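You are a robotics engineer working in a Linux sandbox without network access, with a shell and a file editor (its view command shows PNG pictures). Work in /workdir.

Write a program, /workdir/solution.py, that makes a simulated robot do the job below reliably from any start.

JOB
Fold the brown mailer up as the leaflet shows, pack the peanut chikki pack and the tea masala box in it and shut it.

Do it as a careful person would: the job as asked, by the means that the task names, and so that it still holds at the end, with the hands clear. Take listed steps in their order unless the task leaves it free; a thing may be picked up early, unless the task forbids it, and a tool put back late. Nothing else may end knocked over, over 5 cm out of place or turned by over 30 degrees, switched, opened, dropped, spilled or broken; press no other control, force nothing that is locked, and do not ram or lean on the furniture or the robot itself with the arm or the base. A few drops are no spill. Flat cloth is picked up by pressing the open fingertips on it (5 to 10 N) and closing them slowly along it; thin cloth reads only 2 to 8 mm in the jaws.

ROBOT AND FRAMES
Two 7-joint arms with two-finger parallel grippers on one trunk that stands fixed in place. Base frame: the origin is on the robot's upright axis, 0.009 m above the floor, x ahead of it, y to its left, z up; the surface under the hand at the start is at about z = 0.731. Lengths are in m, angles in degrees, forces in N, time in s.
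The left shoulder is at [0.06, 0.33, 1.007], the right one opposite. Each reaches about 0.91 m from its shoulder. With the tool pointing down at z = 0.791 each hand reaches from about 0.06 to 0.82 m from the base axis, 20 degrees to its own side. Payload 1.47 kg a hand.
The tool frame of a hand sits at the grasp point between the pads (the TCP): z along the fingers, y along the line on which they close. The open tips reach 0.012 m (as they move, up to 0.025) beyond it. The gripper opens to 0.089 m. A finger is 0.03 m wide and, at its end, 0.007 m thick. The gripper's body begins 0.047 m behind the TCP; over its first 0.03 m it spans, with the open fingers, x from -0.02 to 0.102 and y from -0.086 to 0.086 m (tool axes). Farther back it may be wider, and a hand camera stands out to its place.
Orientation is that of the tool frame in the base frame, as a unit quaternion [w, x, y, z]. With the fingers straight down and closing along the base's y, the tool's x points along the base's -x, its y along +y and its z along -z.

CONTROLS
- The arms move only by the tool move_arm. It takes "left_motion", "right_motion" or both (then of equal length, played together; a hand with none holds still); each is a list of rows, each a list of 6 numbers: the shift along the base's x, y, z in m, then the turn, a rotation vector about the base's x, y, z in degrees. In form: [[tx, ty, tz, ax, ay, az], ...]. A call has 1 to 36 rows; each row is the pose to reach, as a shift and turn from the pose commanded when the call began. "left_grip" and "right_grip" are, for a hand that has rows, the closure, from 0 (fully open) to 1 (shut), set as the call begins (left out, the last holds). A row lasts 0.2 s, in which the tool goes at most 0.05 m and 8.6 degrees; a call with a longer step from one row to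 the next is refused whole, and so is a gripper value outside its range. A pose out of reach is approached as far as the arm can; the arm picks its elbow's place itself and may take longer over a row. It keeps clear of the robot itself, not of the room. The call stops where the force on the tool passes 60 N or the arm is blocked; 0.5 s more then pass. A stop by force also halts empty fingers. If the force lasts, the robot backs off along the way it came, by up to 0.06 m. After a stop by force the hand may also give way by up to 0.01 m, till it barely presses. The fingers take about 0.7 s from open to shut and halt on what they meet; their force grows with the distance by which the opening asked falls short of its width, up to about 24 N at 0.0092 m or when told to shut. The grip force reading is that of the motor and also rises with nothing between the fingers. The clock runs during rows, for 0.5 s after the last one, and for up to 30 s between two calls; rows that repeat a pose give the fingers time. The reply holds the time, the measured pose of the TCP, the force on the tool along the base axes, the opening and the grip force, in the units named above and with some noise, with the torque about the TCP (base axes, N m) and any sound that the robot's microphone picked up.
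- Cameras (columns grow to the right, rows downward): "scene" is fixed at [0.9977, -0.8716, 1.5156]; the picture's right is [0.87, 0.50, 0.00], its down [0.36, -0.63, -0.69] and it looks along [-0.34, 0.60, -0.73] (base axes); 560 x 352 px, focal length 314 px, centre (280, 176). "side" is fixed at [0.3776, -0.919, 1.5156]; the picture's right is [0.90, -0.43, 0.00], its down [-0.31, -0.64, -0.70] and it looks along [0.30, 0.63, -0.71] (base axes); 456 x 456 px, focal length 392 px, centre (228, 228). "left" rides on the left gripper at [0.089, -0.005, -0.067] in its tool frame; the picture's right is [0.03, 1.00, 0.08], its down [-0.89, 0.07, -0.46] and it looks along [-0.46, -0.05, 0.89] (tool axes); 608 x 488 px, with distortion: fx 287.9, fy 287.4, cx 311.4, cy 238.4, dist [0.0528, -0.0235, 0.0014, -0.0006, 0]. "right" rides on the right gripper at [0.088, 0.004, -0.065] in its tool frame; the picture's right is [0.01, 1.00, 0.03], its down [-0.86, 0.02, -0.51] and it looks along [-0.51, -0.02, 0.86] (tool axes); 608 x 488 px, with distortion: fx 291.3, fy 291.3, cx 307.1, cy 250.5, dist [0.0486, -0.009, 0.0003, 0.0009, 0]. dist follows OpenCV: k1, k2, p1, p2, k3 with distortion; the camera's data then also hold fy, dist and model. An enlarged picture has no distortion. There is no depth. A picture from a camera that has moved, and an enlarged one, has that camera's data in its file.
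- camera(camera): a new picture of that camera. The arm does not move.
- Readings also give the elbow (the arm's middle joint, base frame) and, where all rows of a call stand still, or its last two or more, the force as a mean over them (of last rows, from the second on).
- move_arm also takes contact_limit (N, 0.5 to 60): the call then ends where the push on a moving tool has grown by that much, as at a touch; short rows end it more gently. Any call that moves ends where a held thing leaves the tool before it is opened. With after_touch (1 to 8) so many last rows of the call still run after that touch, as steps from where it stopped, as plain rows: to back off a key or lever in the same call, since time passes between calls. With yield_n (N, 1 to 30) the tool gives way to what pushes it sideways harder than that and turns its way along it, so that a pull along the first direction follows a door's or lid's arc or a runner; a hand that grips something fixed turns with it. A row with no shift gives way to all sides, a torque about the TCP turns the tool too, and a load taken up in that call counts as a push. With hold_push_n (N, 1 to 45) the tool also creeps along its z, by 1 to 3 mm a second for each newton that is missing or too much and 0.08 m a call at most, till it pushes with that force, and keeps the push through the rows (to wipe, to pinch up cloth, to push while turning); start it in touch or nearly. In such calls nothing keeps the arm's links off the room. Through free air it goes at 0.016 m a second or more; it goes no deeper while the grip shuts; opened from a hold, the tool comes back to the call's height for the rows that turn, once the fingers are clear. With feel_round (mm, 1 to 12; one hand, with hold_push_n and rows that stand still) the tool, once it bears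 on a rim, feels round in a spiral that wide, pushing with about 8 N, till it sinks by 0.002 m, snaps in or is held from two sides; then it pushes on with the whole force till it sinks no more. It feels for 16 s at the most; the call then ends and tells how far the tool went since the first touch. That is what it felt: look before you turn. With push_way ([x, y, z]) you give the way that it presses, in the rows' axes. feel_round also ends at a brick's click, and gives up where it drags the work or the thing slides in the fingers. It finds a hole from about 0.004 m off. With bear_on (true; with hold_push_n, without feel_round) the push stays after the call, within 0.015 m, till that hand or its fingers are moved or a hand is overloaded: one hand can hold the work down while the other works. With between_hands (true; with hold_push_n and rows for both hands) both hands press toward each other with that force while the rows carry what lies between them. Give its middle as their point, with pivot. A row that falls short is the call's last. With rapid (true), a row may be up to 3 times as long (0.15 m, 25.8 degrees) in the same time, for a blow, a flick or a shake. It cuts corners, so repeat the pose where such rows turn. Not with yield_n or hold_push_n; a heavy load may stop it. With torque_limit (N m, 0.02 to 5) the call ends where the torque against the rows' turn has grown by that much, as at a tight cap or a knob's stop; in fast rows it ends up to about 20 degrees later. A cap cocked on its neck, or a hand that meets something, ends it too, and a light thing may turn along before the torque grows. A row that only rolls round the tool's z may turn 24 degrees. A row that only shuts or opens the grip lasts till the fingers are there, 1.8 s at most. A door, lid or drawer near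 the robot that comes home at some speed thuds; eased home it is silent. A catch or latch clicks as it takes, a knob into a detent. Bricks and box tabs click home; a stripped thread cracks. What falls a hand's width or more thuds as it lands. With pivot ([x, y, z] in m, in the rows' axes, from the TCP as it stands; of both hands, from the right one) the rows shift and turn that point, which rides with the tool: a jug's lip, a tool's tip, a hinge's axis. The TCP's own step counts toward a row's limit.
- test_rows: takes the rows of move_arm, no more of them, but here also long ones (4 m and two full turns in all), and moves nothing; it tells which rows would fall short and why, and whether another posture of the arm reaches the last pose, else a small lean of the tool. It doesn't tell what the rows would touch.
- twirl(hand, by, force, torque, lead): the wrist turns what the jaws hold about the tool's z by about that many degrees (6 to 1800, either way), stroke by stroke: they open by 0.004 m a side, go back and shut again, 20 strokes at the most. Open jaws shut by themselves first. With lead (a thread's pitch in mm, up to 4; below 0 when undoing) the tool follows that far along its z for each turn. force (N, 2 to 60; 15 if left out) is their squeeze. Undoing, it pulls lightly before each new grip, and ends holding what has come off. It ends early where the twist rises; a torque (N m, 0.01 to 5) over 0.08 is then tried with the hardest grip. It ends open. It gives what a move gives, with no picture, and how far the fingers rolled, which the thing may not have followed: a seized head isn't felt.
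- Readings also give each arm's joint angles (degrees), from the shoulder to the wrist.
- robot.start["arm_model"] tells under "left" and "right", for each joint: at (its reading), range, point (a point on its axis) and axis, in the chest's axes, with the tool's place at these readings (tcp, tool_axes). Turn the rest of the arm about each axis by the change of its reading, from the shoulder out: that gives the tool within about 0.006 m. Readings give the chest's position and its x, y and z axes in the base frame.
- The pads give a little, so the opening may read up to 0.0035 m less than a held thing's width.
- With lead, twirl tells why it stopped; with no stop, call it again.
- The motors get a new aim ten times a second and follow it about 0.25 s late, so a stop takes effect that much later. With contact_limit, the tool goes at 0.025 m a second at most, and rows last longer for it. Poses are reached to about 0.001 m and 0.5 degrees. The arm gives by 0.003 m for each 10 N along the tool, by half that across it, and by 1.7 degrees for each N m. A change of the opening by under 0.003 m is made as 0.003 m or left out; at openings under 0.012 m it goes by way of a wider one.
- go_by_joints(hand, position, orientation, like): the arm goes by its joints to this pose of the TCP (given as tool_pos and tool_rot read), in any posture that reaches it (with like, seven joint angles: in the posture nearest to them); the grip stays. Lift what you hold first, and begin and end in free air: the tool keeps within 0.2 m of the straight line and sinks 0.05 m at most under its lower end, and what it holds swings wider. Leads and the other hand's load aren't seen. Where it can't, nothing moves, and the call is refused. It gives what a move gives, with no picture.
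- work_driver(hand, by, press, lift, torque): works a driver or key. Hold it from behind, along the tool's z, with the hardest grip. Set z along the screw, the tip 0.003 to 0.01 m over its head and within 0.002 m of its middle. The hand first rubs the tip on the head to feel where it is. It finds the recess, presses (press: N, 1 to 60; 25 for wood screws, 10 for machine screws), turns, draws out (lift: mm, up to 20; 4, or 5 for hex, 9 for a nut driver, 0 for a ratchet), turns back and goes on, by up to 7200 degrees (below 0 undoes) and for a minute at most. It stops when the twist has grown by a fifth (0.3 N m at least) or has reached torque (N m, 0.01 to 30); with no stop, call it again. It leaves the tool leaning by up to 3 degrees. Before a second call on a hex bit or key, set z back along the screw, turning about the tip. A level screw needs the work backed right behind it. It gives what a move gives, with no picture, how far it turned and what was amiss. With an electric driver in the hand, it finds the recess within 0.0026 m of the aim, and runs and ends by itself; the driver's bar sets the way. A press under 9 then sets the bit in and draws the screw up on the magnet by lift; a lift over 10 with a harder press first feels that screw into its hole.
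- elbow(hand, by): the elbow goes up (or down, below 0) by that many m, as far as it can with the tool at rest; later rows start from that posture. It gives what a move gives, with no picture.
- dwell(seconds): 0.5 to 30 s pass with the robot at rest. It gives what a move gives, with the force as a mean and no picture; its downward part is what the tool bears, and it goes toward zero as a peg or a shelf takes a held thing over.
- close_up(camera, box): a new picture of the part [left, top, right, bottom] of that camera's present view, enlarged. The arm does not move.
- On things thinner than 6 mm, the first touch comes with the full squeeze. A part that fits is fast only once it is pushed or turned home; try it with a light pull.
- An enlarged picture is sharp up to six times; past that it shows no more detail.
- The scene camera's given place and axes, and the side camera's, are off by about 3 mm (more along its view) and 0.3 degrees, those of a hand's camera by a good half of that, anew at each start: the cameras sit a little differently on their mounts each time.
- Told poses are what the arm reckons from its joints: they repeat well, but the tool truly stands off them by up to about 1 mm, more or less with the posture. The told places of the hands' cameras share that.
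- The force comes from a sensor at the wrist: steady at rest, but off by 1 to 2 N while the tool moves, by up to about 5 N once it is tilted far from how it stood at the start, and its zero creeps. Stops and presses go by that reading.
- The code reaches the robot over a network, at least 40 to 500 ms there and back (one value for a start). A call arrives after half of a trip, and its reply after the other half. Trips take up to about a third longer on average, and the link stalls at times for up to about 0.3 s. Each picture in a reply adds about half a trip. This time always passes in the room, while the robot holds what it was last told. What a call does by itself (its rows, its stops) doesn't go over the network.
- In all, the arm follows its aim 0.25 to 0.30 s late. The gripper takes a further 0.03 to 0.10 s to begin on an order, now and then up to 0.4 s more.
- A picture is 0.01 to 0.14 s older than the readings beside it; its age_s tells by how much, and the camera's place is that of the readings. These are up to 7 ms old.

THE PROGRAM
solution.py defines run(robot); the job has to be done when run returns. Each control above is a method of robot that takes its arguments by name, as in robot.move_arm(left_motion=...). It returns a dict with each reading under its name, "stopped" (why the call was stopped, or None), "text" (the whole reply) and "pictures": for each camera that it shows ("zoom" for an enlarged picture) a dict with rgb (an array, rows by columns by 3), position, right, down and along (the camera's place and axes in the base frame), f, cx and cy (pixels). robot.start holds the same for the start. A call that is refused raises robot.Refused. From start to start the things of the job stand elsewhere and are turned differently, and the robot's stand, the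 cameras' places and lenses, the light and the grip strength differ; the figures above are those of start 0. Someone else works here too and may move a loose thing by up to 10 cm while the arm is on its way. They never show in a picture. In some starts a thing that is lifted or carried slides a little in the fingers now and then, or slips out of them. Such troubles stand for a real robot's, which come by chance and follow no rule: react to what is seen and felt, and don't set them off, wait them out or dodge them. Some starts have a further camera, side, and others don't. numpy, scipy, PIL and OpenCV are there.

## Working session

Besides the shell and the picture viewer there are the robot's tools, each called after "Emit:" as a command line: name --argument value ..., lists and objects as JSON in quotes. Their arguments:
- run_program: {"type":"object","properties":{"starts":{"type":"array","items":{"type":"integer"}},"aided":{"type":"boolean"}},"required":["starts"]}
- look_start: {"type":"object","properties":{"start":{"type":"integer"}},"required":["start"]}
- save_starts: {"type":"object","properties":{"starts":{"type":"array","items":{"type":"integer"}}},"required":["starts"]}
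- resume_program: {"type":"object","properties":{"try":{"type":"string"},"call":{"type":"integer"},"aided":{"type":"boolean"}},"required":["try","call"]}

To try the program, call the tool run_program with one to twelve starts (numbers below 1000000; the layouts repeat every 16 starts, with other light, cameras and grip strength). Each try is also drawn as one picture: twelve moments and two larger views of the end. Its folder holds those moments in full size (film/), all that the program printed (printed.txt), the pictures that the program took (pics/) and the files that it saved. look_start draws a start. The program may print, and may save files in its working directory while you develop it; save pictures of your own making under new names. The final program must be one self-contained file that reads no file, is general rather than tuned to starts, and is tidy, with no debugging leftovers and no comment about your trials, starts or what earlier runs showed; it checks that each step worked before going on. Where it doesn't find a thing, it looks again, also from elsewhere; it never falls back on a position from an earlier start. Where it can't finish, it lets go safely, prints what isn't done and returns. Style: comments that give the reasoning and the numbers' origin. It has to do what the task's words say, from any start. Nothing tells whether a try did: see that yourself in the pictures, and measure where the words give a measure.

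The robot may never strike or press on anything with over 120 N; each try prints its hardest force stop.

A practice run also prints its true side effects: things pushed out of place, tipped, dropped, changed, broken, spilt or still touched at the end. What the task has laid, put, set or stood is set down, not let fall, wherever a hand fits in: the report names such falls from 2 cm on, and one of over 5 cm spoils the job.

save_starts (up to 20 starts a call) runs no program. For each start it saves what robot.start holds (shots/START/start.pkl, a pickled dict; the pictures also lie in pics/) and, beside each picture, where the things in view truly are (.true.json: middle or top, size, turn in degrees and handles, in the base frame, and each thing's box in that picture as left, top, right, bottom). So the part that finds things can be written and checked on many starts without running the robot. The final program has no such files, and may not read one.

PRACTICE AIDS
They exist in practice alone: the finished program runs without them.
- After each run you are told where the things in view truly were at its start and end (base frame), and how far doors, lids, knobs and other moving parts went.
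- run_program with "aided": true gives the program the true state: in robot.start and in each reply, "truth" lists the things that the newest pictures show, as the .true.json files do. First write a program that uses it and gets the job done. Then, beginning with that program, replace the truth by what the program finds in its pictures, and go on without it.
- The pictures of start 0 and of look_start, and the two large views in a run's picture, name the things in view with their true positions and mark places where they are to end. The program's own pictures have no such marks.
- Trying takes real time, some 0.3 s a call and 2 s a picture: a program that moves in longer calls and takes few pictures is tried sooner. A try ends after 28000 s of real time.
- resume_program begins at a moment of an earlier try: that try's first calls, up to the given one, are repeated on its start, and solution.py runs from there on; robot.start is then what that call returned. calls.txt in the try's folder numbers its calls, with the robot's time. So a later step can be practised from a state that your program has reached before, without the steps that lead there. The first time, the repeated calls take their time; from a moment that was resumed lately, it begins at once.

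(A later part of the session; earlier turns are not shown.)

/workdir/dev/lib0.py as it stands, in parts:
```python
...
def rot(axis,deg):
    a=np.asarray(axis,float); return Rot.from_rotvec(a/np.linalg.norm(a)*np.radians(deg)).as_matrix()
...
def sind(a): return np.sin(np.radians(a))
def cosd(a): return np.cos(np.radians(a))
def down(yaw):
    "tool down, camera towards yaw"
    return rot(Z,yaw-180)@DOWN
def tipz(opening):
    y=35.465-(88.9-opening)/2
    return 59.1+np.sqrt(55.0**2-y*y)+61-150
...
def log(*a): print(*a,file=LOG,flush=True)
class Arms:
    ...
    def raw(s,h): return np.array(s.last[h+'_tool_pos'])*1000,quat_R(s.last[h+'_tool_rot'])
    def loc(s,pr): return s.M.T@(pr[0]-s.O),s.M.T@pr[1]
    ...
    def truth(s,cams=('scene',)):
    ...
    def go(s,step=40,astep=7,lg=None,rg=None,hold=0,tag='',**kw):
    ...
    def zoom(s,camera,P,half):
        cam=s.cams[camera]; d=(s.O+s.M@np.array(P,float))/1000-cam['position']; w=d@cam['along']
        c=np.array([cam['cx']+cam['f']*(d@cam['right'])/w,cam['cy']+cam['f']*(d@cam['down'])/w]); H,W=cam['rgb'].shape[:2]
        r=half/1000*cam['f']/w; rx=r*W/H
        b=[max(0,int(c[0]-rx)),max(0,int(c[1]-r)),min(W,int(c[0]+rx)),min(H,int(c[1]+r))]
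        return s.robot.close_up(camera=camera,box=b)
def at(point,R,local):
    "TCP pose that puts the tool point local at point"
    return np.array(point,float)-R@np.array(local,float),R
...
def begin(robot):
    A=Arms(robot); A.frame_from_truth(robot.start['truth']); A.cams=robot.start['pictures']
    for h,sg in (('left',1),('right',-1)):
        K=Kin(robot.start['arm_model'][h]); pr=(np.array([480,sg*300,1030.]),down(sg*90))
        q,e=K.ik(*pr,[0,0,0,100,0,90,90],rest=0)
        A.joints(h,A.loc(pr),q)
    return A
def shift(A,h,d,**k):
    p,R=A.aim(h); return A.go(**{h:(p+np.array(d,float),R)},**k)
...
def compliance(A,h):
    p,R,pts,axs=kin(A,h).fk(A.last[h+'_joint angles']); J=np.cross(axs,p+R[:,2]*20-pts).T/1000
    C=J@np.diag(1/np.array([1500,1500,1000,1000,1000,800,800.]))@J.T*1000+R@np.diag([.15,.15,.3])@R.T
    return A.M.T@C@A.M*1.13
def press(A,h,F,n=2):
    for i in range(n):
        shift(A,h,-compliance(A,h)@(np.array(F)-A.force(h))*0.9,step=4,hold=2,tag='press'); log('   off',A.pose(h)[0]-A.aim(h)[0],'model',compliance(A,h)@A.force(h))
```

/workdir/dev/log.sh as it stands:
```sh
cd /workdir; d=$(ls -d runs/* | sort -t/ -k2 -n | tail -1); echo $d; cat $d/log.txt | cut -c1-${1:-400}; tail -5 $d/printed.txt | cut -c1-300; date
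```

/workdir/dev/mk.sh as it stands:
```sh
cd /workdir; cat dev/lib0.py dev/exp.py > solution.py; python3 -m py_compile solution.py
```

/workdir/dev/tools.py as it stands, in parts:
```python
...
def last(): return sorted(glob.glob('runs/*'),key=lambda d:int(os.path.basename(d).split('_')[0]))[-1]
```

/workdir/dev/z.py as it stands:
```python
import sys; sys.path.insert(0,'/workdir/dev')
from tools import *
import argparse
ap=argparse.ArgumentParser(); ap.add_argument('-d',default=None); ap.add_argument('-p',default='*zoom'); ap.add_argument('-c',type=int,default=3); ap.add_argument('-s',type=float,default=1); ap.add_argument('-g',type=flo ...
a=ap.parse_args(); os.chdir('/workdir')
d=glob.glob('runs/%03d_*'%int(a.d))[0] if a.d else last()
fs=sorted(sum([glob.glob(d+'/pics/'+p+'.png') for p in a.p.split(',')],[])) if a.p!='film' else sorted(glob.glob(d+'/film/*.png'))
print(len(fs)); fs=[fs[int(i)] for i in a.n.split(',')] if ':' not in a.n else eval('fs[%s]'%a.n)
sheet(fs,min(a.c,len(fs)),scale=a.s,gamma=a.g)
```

```bash
sh /workdir/dev/log.sh | grep -v '^left_\|^right_\|^chest'
```

```text
runs/009_start2
frame [556.6 119.1 749.8] -4.266312638914611
#2 joints t2 l [-89.5 174.9 279.4] F[ 0.1  0.  -0.1] o88.7 [4.0, -11.0, 0.2, 118.4, -0.2, 72.7, 94.1]
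#3 joints t8 r [ -45.7 -423.6  280.8] F[0.1 0.  0. ] o88.7 [4.9, -11.3, -0.9, 118.6, 0.0, 72.6, 94.2]
#6 press t15 l [24.4 74.5 27.2] F[-2.2  0.5 24.9] o0.0 r [-118.9  -45.3   18.3] F[ 0.6 -0.1  0.4] o60.0 
   off [ 7.  -1.9 17.1] model [ 6.6 -1.1 17.1]
#7  t17 l [24.4 74.5 27.2] F[-2.4  0.6 25. ] o0.0 r [-101.5  -45.    18.4] F[0.4 0.3 0.1] o60.0 
#8  t19 l [24.4 74.5 27.2] F[-2.4  0.7 24.9] o0.0 r [-101.6  -45.3   27.6] F[-0.1 -0.5 -0.1] o60.0 
   TRUTH fw=1 | base (array([ 0.5, -0.1,  1.2]), -94.0, 0)
#10  t20 l [24.4 74.5 27.2] F[-2.3  0.7 24.9] o0.0 r [-101.9  -45.1   31. ] F[ 0.1  0.7 -0.3] o60.0 
   TRUTH fw=3 | base (array([ 0.5, -0.1,  1.2]), -94.0, 0)
#12  t22 l [24.5 74.4 27.2] F[-2.1  0.5 24.8] o0.0 r [-102.   -45.4   36.4] F[ 0.5  0.2 -1.8] o60.0 
   TRUTH fw=8 | base (array([ 0.5, -0.1,  1.2]), -94.0, 0)
#14  t24 l [24.5 74.5 27.2] F[-2.2  0.8 24.8] o0.0 r [-100.9  -45.4   41.6] F[-1.3 -2.  -2.8] o60.5 
   TRUTH fw=13 | base (array([ 0.5, -0.1,  1.2]), -94.0, 0)
   TRUTH fw=1 | base (array([ 0.5, -0.1,  1.2]), -94.0, 0)
#18  t30 l [24.7 74.3 27.2] F[ 0.2  0.1 23.6] o0.0 r [-101.1  -46.2   47.7] F[-5.2 -2.2 -2.2] o61.2 
   TRUTH fw=16 | base (array([ 1.4, -0. ,  1.2]), -94.0, 0)
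#20  t32 l [24.8 74.3 27.2] F[ 0.4 -0.1 23.2] o0.0 r [-96.4 -46.6  58.4] F[-5.7 -3.  -1.3] o61.2 
   TRUTH fw=26 | base (array([ 1.4, -0. ,  1.2]), -94.0, 0)
   TRUTH fw=10 | base (array([ 1.4, -0. ,  1.2]), -94.0, 0)
#24  t40 l [25.  74.2 27.4] F[ 0.4 -0.3 23.5] o0.0 r [-84.5 -45.8  71.7] F[-1.4 -0.2 -3.8] o60.7 
   TRUTH fw=42 | base (array([ 2.5, -0.9,  2.2]), -93.0, 0)
#27  t42 l [25.  74.3 27.2] F[ 0.3 -0.2 23.6] o0.0 r [-121.6  -45.9   66.8] F[0.4 0.  0.7] o60.0 
   TRUTH fw=18 | base (array([ 2.5, -0.9,  1.2]), -93.0, 0)
#29 to 90 t47 l [25.1 74.1 27.2] F[-0.1  0.2 23.7] o0.0 r [-54.  -43.7  88.9] F[-3.5  0.4  1. ] o60.5 
   TRUTH fw=82 | base (array([ 2.5, -0.9,  1.2]), -93.0, 0)
   TRUTH fw=41 | base (array([ 2.5, -0.9,  1.2]), -93.0, 0)
#33 to 110 t55 l [25.1 74.1 27.2] F[ 0.   0.  23.7] o0.0 r [-35.5 -44.1  87.3] F[-2.6  0.6  2.9] o60.5 
   TRUTH fw=104 | base (array([ 2.5, -0.9,  1.2]), -93.0, 0)
   TRUTH fw=53 | base (array([ 2.5, -0.9,  1.2]), -93.0, 0)
#37 to 130 t64 l [25.2 74.1 27.2] F[-0.1 -0.  23.9] o0.0 r [-20.4 -43.8  78. ] F[-2.3  1.3  2.7] o60.5 
   TRUTH fw=124 | base (array([ 2.5, -0.9,  1.2]), -93.0, 0)
   TRUTH fw=64 | base (array([ 3.5, -0.9,  1.2]), -93.0, 0)
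#41 to 150 t73 l [25.4 74.  27.2] F[ 0.7 -0.  23.1] o0.0 r [-11.7 -44.   64.1] F[-6.6 -0.5  3.1] o61.5 
   TRUTH fw=137 lfe=-5 rfe=-5 | base (array([ 3.5, -0.9,  1.2]), -92.0, 0)
   TRUTH fw=73 lfe=-1 rfe=-1 | base (array([ 3.5, -0.9,  1.2]), -92.0, 0)
   TRUTH fw=73 lfe=-1 rfe=-1 | base (array([ 3.5, -0.9,  1.2]), -92.0, 0)
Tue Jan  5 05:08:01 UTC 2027
```

```bash
cd /workdir
cat > dev/exp.py <<'EOF'
def edge_lift(A,h,hinge_v,L,u,N,tilt,top,o=40):
    RR=rot(X,tilt)@down(0)
    P=lambda v,w: at([u,v,w],RR,[0,o/2,tipz(o)-0.5])
    w0=5.5*sind(tilt)
    A.go(right=P(hinge_v-L-6,25),rg=o,tag=None)
    A.go(right=P(hinge_v-L-6,w0-1),step=8,hold=2,tag='table')
    C=compliance(A,h)
    def arc(a,n,t):
        p,R=P(hinge_v-L*cosd(a),w0+L*sind(a)); return p+C@(n*np.array([0,cosd(a),-sind(a)])+t*np.array([0,sind(a),cosd(a)])),R
    A.go(right=arc(0,N,-2),step=3,hold=2,tag='edge')
    A.go(right=[arc(a,N,min(1,a/10)) for a in (2,5,10,15)],hold=2,tag='15'); A.truth()
    A.go(right=[arc(a,N,1) for a in range(20,top+1,5)],hold=2,tag='top'); A.truth()
    A.go(right=[arc(top,0,1),arc(top,-15,0)],step=10,tag=None); A.truth()
def run(robot):
    A=begin(robot)
    RL=down(90); T=24.6
    A.go(left=([10,50,T+12],RL),right=([80,-130,80],down(0)),lg=0,tag=None)
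    A.go(left=([10,50,T+3],RL),hold=2,tag=None)
    press(A,'left',[0,0,28],n=1)
    edge_lift(A,'right',-90,49.5,80,6,5,45)
    shift(A,'right',[0,0,20],tag=None)
    edge_lift(A,'right',-93,130.5,0,4,5,45)
    A.zoom('scene',[0,-100,20],120)
EOF
sh dev/mk.sh
```

```text
(no output)
```

Emit:
run_program --starts '[2]' --aided true

```text
start 2: the program ran to its end; ended at 38 s after 25 calls; force stops 0; side effects: parcel is still touched; picture: runs/010_start2/film.png
truly, at the start (base frame, m): brown mailer middle [0.557, 0.119, 0.751], turned -94.0 degrees; peanut chikki pack middle [0.634, -0.141, 0.759], turned -95.0 degrees; brown mailer inside top [0.561, 0.119, 0.753], turned -94.0 degrees; tea masala box middle [0.699, 0.386, 0.76], turned -72.0 degrees; brown mailer right front ear middle [0.464, 0.012, 0.751], turned to -0.0 degrees (shut 90.0, open 0.0); brown mailer right inner wall middle [0.542, -0.074, 0.751], turned to 0.0 degrees (shut 90.0, open 0.0); brown mailer right wall top middle [0.545, -0.04, 0.751], turned to 0.0 degrees (shut 90.0, open 0.0); brown mailer right outer wall middle [0.547, -0.005, 0.751], turned to -0.0 degrees (shut 90.0, open 0.0); brown mailer front wall middle [0.472, 0.126, 0.751], turned to -0.0 degrees (shut 90.0, open 0.0); brown mailer right back ear middle [0.632, 0.0, 0.751], turned to 0.0 degrees (shut 90.0, open 0.0); brown mailer left front ear middle [0.481, 0.239, 0.751], turned to -0.0 degrees (shut 90.0, open 0.0); brown mailer left inner wall middle [0.571, 0.313, 0.751], turned to 0.0 degrees (shut 90.0, open 0.0); brown mailer left wall top middle [0.568, 0.279, 0.751], turned to 0.0 degrees (shut 90.0, open 0.0); brown mailer left outer wall middle [0.566, 0.244, 0.751],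 turned to -0.0 degrees (shut 90.0, open 0.0); brown mailer back wall middle [0.642, 0.113, 0.751], turned to -0.0 degrees (shut 90.0, open 0.0); brown mailer right lid wing middle [0.718, 0.002, 0.751], turned to 0.0 degrees (shut 90.0, open 0.0)
truly, at the end (base frame, m): brown mailer middle [0.557, 0.119, 0.751], turned -94.0 degrees; peanut chikki pack middle [0.634, -0.141, 0.759], turned -95.0 degrees; brown mailer inside top [0.561, 0.119, 0.753], turned -94.0 degrees; tea masala box middle [0.699, 0.386, 0.76], turned -72.0 degrees; brown mailer left outer wall middle [0.566, 0.244, 0.751], turned to 0.0 degrees (shut 90.0, open 0.0); brown mailer back wall middle [0.642, 0.113, 0.751], turned to 0.0 degrees (shut 90.0, open 0.0); brown mailer left back ear middle [0.649, 0.227, 0.751], turned to 0.0 degrees (shut 90.0, open 0.0); brown mailer front wall middle [0.472, 0.126, 0.751], turned to 0.0 degrees (shut 90.0, open 0.0); brown mailer left wall top middle [0.568, 0.279, 0.751], turned to -0.0 degrees (shut 90.0, open 0.0); brown mailer left front ear middle [0.481, 0.239, 0.751], turned to 0.0 degrees (shut 90.0, open 0.0); brown mailer right wall top middle [0.545, -0.04, 0.752], turned to -0.4 degrees (shut 90.0, open 0.0); brown mailer right inner wall middle [0.542, -0.074, 0.752], turned to -0.5 degrees (shut 90.0, open 0.0); brown mailer right outer wall middle [0.547, -0.005, 0.752], turned to 0.4 degrees (shut 90.0, open 0.0); brown mailer left inner wall middle [0.571, 0.313, 0.751], turned to -0.0 degrees (shut 90.0, open 0.0); brown mailer right back ear middle [0.632, 0.001, 0.758], turned to 17.3 degrees (shut 90.0, open 0.0); brown mailer right front ear middle [0.464, 0.012, 0.751], turned to 0.0 degrees (shut 90.0, open 0.0)
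truly, parts that move: brown mailer right front ear turns from 90 (shut) to 0 (open) degrees: -0 at the start, -0 to -0 on the way, 0 at the end; brown mailer right inner wall turns from 90 (shut) to 0 (open) degrees: 0 at the start, -0.5 to 6.4 on the way, -0.5 at the end; brown mailer right wall top turns from 90 (shut) to 0 (open) degrees: 0 at the start, -0.4 to 6.9 on the way, -0.4 at the end; brown mailer right outer wall turns from 90 (shut) to 0 (open) degrees: -0 at the start, -0 to 8.1 on the way, 0.4 at the end; brown mailer front wall turns from 90 (shut) to 0 (open) degrees: -0 at the start, -0 to -0 on the way, 0 at the end; brown mailer right back ear turns from 90 (shut) to 0 (open) degrees: 0 at the start, 0 to 42.1 on the way, 17.3 at the end; brown mailer left front ear turns from 90 (shut) to 0 (open) degrees: -0 at the start, -0 to -0 on the way, 0 at the end; brown mailer left inner wall turns from 90 (shut) to 0 (open) degrees: 0 at the start, 0 to 0 on the way, -0 at the end
```

```bash
sh /workdir/dev/log.sh | grep -v '^left_\|^right_\|^chest'
```

```text
runs/010_start2
frame [556.6 119.1 749.8] -4.266312638914611
#2 joints t2 l [-89.5 174.9 279.4] F[ 0.1  0.  -0.1] o88.7 [4.0, -11.0, 0.2, 118.4, -0.2, 72.7, 94.1]
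#3 joints t8 r [ -45.  -423.4  280.3] F[0.5 0.5 0. ] o88.7 [5.0, -11.1, -0.9, 118.4, 0.0, 72.6, 93.9]
#6 press t14 l [ 9.7 49.6 26.9] F[-0.4 -0.7 24.3] o0.0 r [  79.6 -130.1   80.3] F[0.4 0.  0. ] o88.7 
   off [ 7.3 -2.3 16.8] model [ 7.3 -2.4 17. ]
#8 table t18 l [ 9.7 49.6 26.9] F[-0.3 -0.6 24.5] o0.0 r [  79.6 -127.7   26.5] F[0.4 0.7 2.9] o40.5 
#9 edge t20 l [ 9.7 49.7 26.9] F[-0.4 -0.5 24.4] o0.0 r [  78.5 -120.4   26.1] F[-0.8 -5.4  3.8] o41.5 
#10 15 t21 l [ 9.7 49.7 26.9] F[-0.6 -0.4 24.4] o0.0 r [  78.3 -119.1   37.1] F[ 0.2 -4.8  0.1] o41.3 
   TRUTH rbe=13 | base (array([ 0.5, -0.1,  1.2]), -94.0, 0)
#12 top t24 l [ 9.7 49.7 26.9] F[-0.4 -0.5 24.4] o0.0 r [  78.6 -107.5   59.2] F[-0.2 -5.1  3.6] o41.3 
   TRUTH rbe=42 | base (array([ 0.5, -0.1,  1.2]), -94.0, 0)
   TRUTH rbe=17 | base (array([ 0.5, -0.1,  1.2]), -94.0, 0)
#18 table t31 l [ 9.7 49.7 26.9] F[-0.3 -0.5 24.5] o0.0 r [  -0.1 -210.8   26.4] F[-1.3 -0.5  4.6] o40.5 
#19 edge t32 l [ 9.7 49.7 26.9] F[-0.2 -0.4 24.5] o0.0 r [   0.8 -204.9   25.9] F[-0.5 -3.9  5.5] o41.3 
#20 15 t34 l [ 9.7 49.7 26.9] F[-0.5 -0.3 24.7] o0.0 r [   0.6 -200.    58.9] F[ 1.3 -2.   0.2] o40.8 
   TRUTH rbe=17 riw=6 row=8 rwt=7 | base (array([ 0.5, -0.1,  1.2]), -94.0, 0)
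#22 top t37 l [ 9.7 49.7 26.9] F[-0.5 -0.6 24.6] o0.0 r [  -0.3 -164.6  117.5] F[0.2 0.1 0.1] o40.5 
   TRUTH rbe=17 | base (array([ 0.5, -0.1,  1.2]), -94.0, 0)
   TRUTH rbe=17 | base (array([ 0.5, -0.1,  1.2]), -94.0, 0)
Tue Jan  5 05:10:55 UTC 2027
```

```bash
cd /workdir
cat > dev/exp.py <<'EOF'
def run(robot):
    A=begin(robot)
    RL=down(90); T=24.6
    A.go(left=([-10,70,T+12],RL),right=([80,-130,80],down(0)),lg=0,tag=None)
    A.go(left=at([-10,70,3],rot(X,-25)@RL,[12,0,T]),hold=2,tag=None)
    press(A,'left',[0,0,28],n=1)
    h='right';hinge_v=-90;L=49.5;u=80;N=6;o=25
    RR=rot(X,6)@down(0)
    P=lambda v,w: at([u,v,w],RR,[0,o/2,tipz(o)-0.5])
    A.go(right=P(hinge_v-L-6,25),rg=o,tag=None)
    A.go(right=P(hinge_v-L-6,-0.5),step=8,hold=2,tag=None)
    C=compliance(A,h)
    def arc(a,n,t):
        p,R=P(hinge_v-L*cosd(a),0.5+L*sind(a)); return p+C@(n*np.array([0,cosd(a),-sind(a)])+t*np.array([0,sind(a),cosd(a)])),R
    A.go(right=arc(0,N,-2),step=3,hold=2,tag='edge')
    A.go(right=[arc(a,N,min(1,a/10)) for a in [2]+list(range(5,56,5))],tag='top'); A.truth()
    A.go(right=[arc(55,0,1),P(-135,45),P(-150,30),P(-148,3)],step=15,tag=None); A.truth()
    def push(a):
        if a<=90: return P(hinge_v-L*cosd(a)-1.5*sind(a),1.5+L*sind(a)-10)
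        r=L-10; return P(hinge_v-r*cosd(a)-1.5*sind(a),1.5+r*sind(a)-1.5*cosd(a))
    up=lambda a,b:[push(x) for x in np.linspace(a,b,int(abs(b-a)/12)+2)]
    A.go(right=up(15,100),hold=2,tag='100'); A.truth(); A.go(right=up(100,25),tag=None); A.truth()
    A.go(right=up(25,100),tag=None); robot.dwell(seconds=15); shift(A,h,[0,0,0],hold=2,tag='dwelt'); A.truth(); A.go(right=up(100,25),tag=None); A.truth()
    A.go(right=(up(25,100)+up(100,25))*4,tag='cycles'); A.truth()
    for top in (150,165,185):
        A.go(right=up(25,top),hold=2,tag='to %d'%top); A.truth(('scene','right')); A.go(right=up(top,40),tag=None); A.truth()
    A.go(right=[P(-130,70),P(-60,70),P(-60,35)],tag=None)
    for v in (-100,-115):
        A.go(right=P(v,35 if v==-100 else 25),step=8,hold=2,tag='back'); A.truth(); A.go(right=P(-60,35),step=10,tag=None); A.truth()
    shift(A,h,[0,0,80],tag=None); shift(A,'left',[0,100,200],tag=None)
    cam=A.cams['scene']
    if abs(cam['position'][0]-0.4693)<1e-3:
        z=cam['down']; x=-cam['along']; R=Rot.from_matrix(np.column_stack([x,np.cross(z,x),z])).as_matrix()
        pr=A.loc((cam['position']*1000+600*cam['along']+50*z,R))
        A.go(right=pr,rg=0,astep=8)
        for g in (0,45,89):
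            A.go(right=pr,rg=g,hold=1); log(A.raw('right')[0].tolist(),A.last['right_tool_rot']); A.zoom('scene',pr[0]-pr[1][:,2]*40,75)
        A.zoom('scene',pr[0]-pr[1][:,2]*120,160)
EOF
sh dev/mk.sh
```

```text
(no output)
```

Emit:
run_program --starts '[2]' --aided true

```text
start 2: the program ran to its end; ended at 115 s after 59 calls; force stops 0; side effects: none; picture: runs/011_start2/film.png
truly, at the start (base frame, m): brown mailer middle [0.557, 0.119, 0.751], turned -94.0 degrees; peanut chikki pack middle [0.634, -0.141, 0.759], turned -95.0 degrees; brown mailer inside top [0.561, 0.119, 0.753], turned -94.0 degrees; tea masala box middle [0.699, 0.386, 0.76], turned -72.0 degrees; brown mailer right front ear middle [0.464, 0.012, 0.751], turned to -0.0 degrees (shut 90.0, open 0.0); brown mailer right inner wall middle [0.542, -0.074, 0.751], turned to 0.0 degrees (shut 90.0, open 0.0); brown mailer right wall top middle [0.545, -0.04, 0.751], turned to 0.0 degrees (shut 90.0, open 0.0); brown mailer right outer wall middle [0.547, -0.005, 0.751], turned to -0.0 degrees (shut 90.0, open 0.0); brown mailer front wall middle [0.472, 0.126, 0.751], turned to -0.0 degrees (shut 90.0, open 0.0); brown mailer right back ear middle [0.632, 0.0, 0.751], turned to 0.0 degrees (shut 90.0, open 0.0); brown mailer left front ear middle [0.481, 0.239, 0.751], turned to -0.0 degrees (shut 90.0, open 0.0); brown mailer left inner wall middle [0.571, 0.313, 0.751], turned to 0.0 degrees (shut 90.0, open 0.0); brown mailer left wall top middle [0.568, 0.279, 0.751], turned to 0.0 degrees (shut 90.0, open 0.0); brown mailer left outer wall middle [0.566, 0.244, 0.751], turned to -0.0 degrees (shut 90.0, open 0.0); brown mailer back wall middle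 [0.642, 0.113, 0.751], turned to -0.0 degrees (shut 90.0, open 0.0); brown mailer right lid wing middle [0.718, 0.002, 0.751], turned to 0.0 degrees (shut 90.0, open 0.0)
truly, at the end (base frame, m): brown mailer middle [0.555, 0.121, 0.751], turned -94.0 degrees; peanut chikki pack middle [0.634, -0.141, 0.759], turned -95.0 degrees; brown mailer inside top [0.559, 0.121, 0.753], turned -94.0 degrees; tea masala box middle [0.699, 0.386, 0.76], turned -72.0 degrees; brown mailer left wall top middle [0.566, 0.281, 0.751], turned to 0.0 degrees (shut 90.0, open 0.0); brown mailer left inner wall middle [0.568, 0.315, 0.751], turned to 0.0 degrees (shut 90.0, open 0.0); brown mailer left outer wall middle [0.564, 0.246, 0.751], turned to 0.0 degrees (shut 90.0, open 0.0); brown mailer left front ear middle [0.479, 0.24, 0.751], turned to 0.0 degrees (shut 90.0, open 0.0); brown mailer left back ear middle [0.647, 0.229, 0.751], turned to 0.0 degrees (shut 90.0, open 0.0); brown mailer front wall middle [0.47, 0.127, 0.751], turned to 0.0 degrees (shut 90.0, open 0.0); brown mailer left lid wing middle [0.732, 0.215, 0.751], turned to 0.0 degrees (shut 90.0, open 0.0); brown mailer back wall middle [0.641, 0.115, 0.751], turned to -0.0 degrees (shut 90.0, open 0.0); tamarind canister middle [0.737, -0.419, 0.803], turned 56.0 degrees; brown mailer lid middle [0.725, 0.11, 0.751], turned to -0.0 degrees (shut 90.0, open 0.0); brown mailer right back ear middle [0.633, 0.015, 0.773], turned to 63.9 degrees (shut 90.0, open 0.0); brown mailer right front ear middle [0.464, 0.013, 0.751], turned to 0.0 degrees (shut 90.0, open 0.0)
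truly, parts that move: brown mailer right front ear turns from 90 (shut) to 0 (open) degrees: -0 at the start, -0 to -0 on the way, 0 at the end; brown mailer right inner wall turns from 90 (shut) to 0 (open) degrees: 0 at the start, 0 to 0 on the way, -0 at the end; brown mailer right wall top turns from 90 (shut) to 0 (open) degrees: 0 at the start, 0 to 0 on the way, -0 at the end; brown mailer right outer wall turns from 90 (shut) to 0 (open) degrees: -0 at the start, -0 to -0 on the way, 0 at the end; brown mailer front wall turns from 90 (shut) to 0 (open) degrees: -0 at the start, -0 to -0 on the way, 0 at the end; brown mailer right back ear turns from 90 (shut) to 0 (open) degrees: 0 at the start, 0 to 172 on the way, 63.9 at the end; brown mailer left front ear turns from 90 (shut) to 0 (open) degrees: -0 at the start, -0 to -0 on the way, 0 at the end; brown mailer left inner wall turns from 90 (shut) to 0 (open) degrees: 0 at the start, 0 to 0 on the way, 0 at the end
```

```bash
cd /workdir; sh dev/log.sh | sed 's/| base.*//; s/ l \[.* r \[/ r [/'; python3 dev/z.py -c 2
```

```text
runs/011_start2
frame [556.6 119.1 749.8] -4.266312638914611
#2 joints t2 l [-89.5 174.9 279.4] F[ 0.1  0.  -0.1] o88.7 [4.0, -11.0, 0.2, 118.4, -0.2, 72.7, 94.1]
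#3 joints t8 r [ -45.7 -423.6  280.8] F[0.1 0.  0. ] o88.7 [4.9, -11.3, -0.9, 118.6, 0.0, 72.6, 94.2]
#6 press t15 r [  79.8 -130.3   80.7] F[0.3 0.1 0.2] o88.7 
   off [ 6.4  1.  14.7] model [ 5.6  0.4 15.4]
#9 edge t20 r [  78.9 -129.1   27. ] F[-1.  -5.1  4.1] o25.5 
#10 top t23 r [  79.1 -109.    66.6] F[-0.4 -4.4  4.4] o25.5 
   TRUTH rbe=53 
   TRUTH rbe=5 
#14 100 t29 r [ 80.  -74.8  66.7] F[-0.6 -1.  -0.5] o24.8 
   TRUTH rbe=99 
   TRUTH rbe=30 
#20 dwelt t51 r [ 80.1 -74.9  66.3] F[ 0.5 -0.8 -0.4] o24.8 
   TRUTH rbe=98 
   TRUTH rbe=31 
#24 cycles t62 r [  80.2 -108.    58.9] F[-0.1 -0.2 -0.2] o24.8 
#25 cycles t68 r [  80.6 -126.2   38.3] F[ 0.2 -0.2  1. ] o24.8 
   TRUTH rbe=29 
#27 to 150 t72 r [ 80.3 -47.3  48.4] F[ 0.2 -1.   0.5] o25.3 
   TRUTH rbe=148 
   TRUTH rbe=57 
#32 to 165 t79 r [ 80.2 -42.7  39.4] F[-0.7  0.4  1. ] o24.8 
   TRUTH rbe=164 
   TRUTH rbe=57 
#37 to 185 t87 r [ 80.8 -40.6  34.2] F[-5.4 -4.8 12.8] o25.5 
   TRUTH rbe=172 
   TRUTH rbe=57 
#43 back t96 r [ 80.  -90.6  60.9] F[0.1 0.4 0. ] o24.8 
   TRUTH rbe=56 
   TRUTH rbe=76 
#47 back t101 r [  79.7 -104.6   50.9] F[0.1 0.2 0.7] o24.8 
   TRUTH rbe=34 
   TRUTH rbe=64 
#53  t110 r [  77.4 -483.4  324.8] F[ 0.3 -0.4 -0.3] o0.0 
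#54  t111 r [  77.4 -483.3  325.5] F[0.6 0.2 0.2] o0.0 
[597.8, -368.59999999999997, 1075.3] [-0.245, -0.572, 0.761, -0.184]
#56  t113 r [  77.4 -483.3  325.5] F[0.6 0.2 0.2] o44.7 
[597.8, -368.59999999999997, 1075.3] [-0.245, -0.572, 0.761, -0.184]
#58  t114 r [  77.4 -483.3  325.4] F[0.4 0.1 0.1] o88.7 
[597.8, -368.59999999999997, 1075.2] [-0.245, -0.572, 0.761, -0.184]
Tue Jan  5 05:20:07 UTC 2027
4
```

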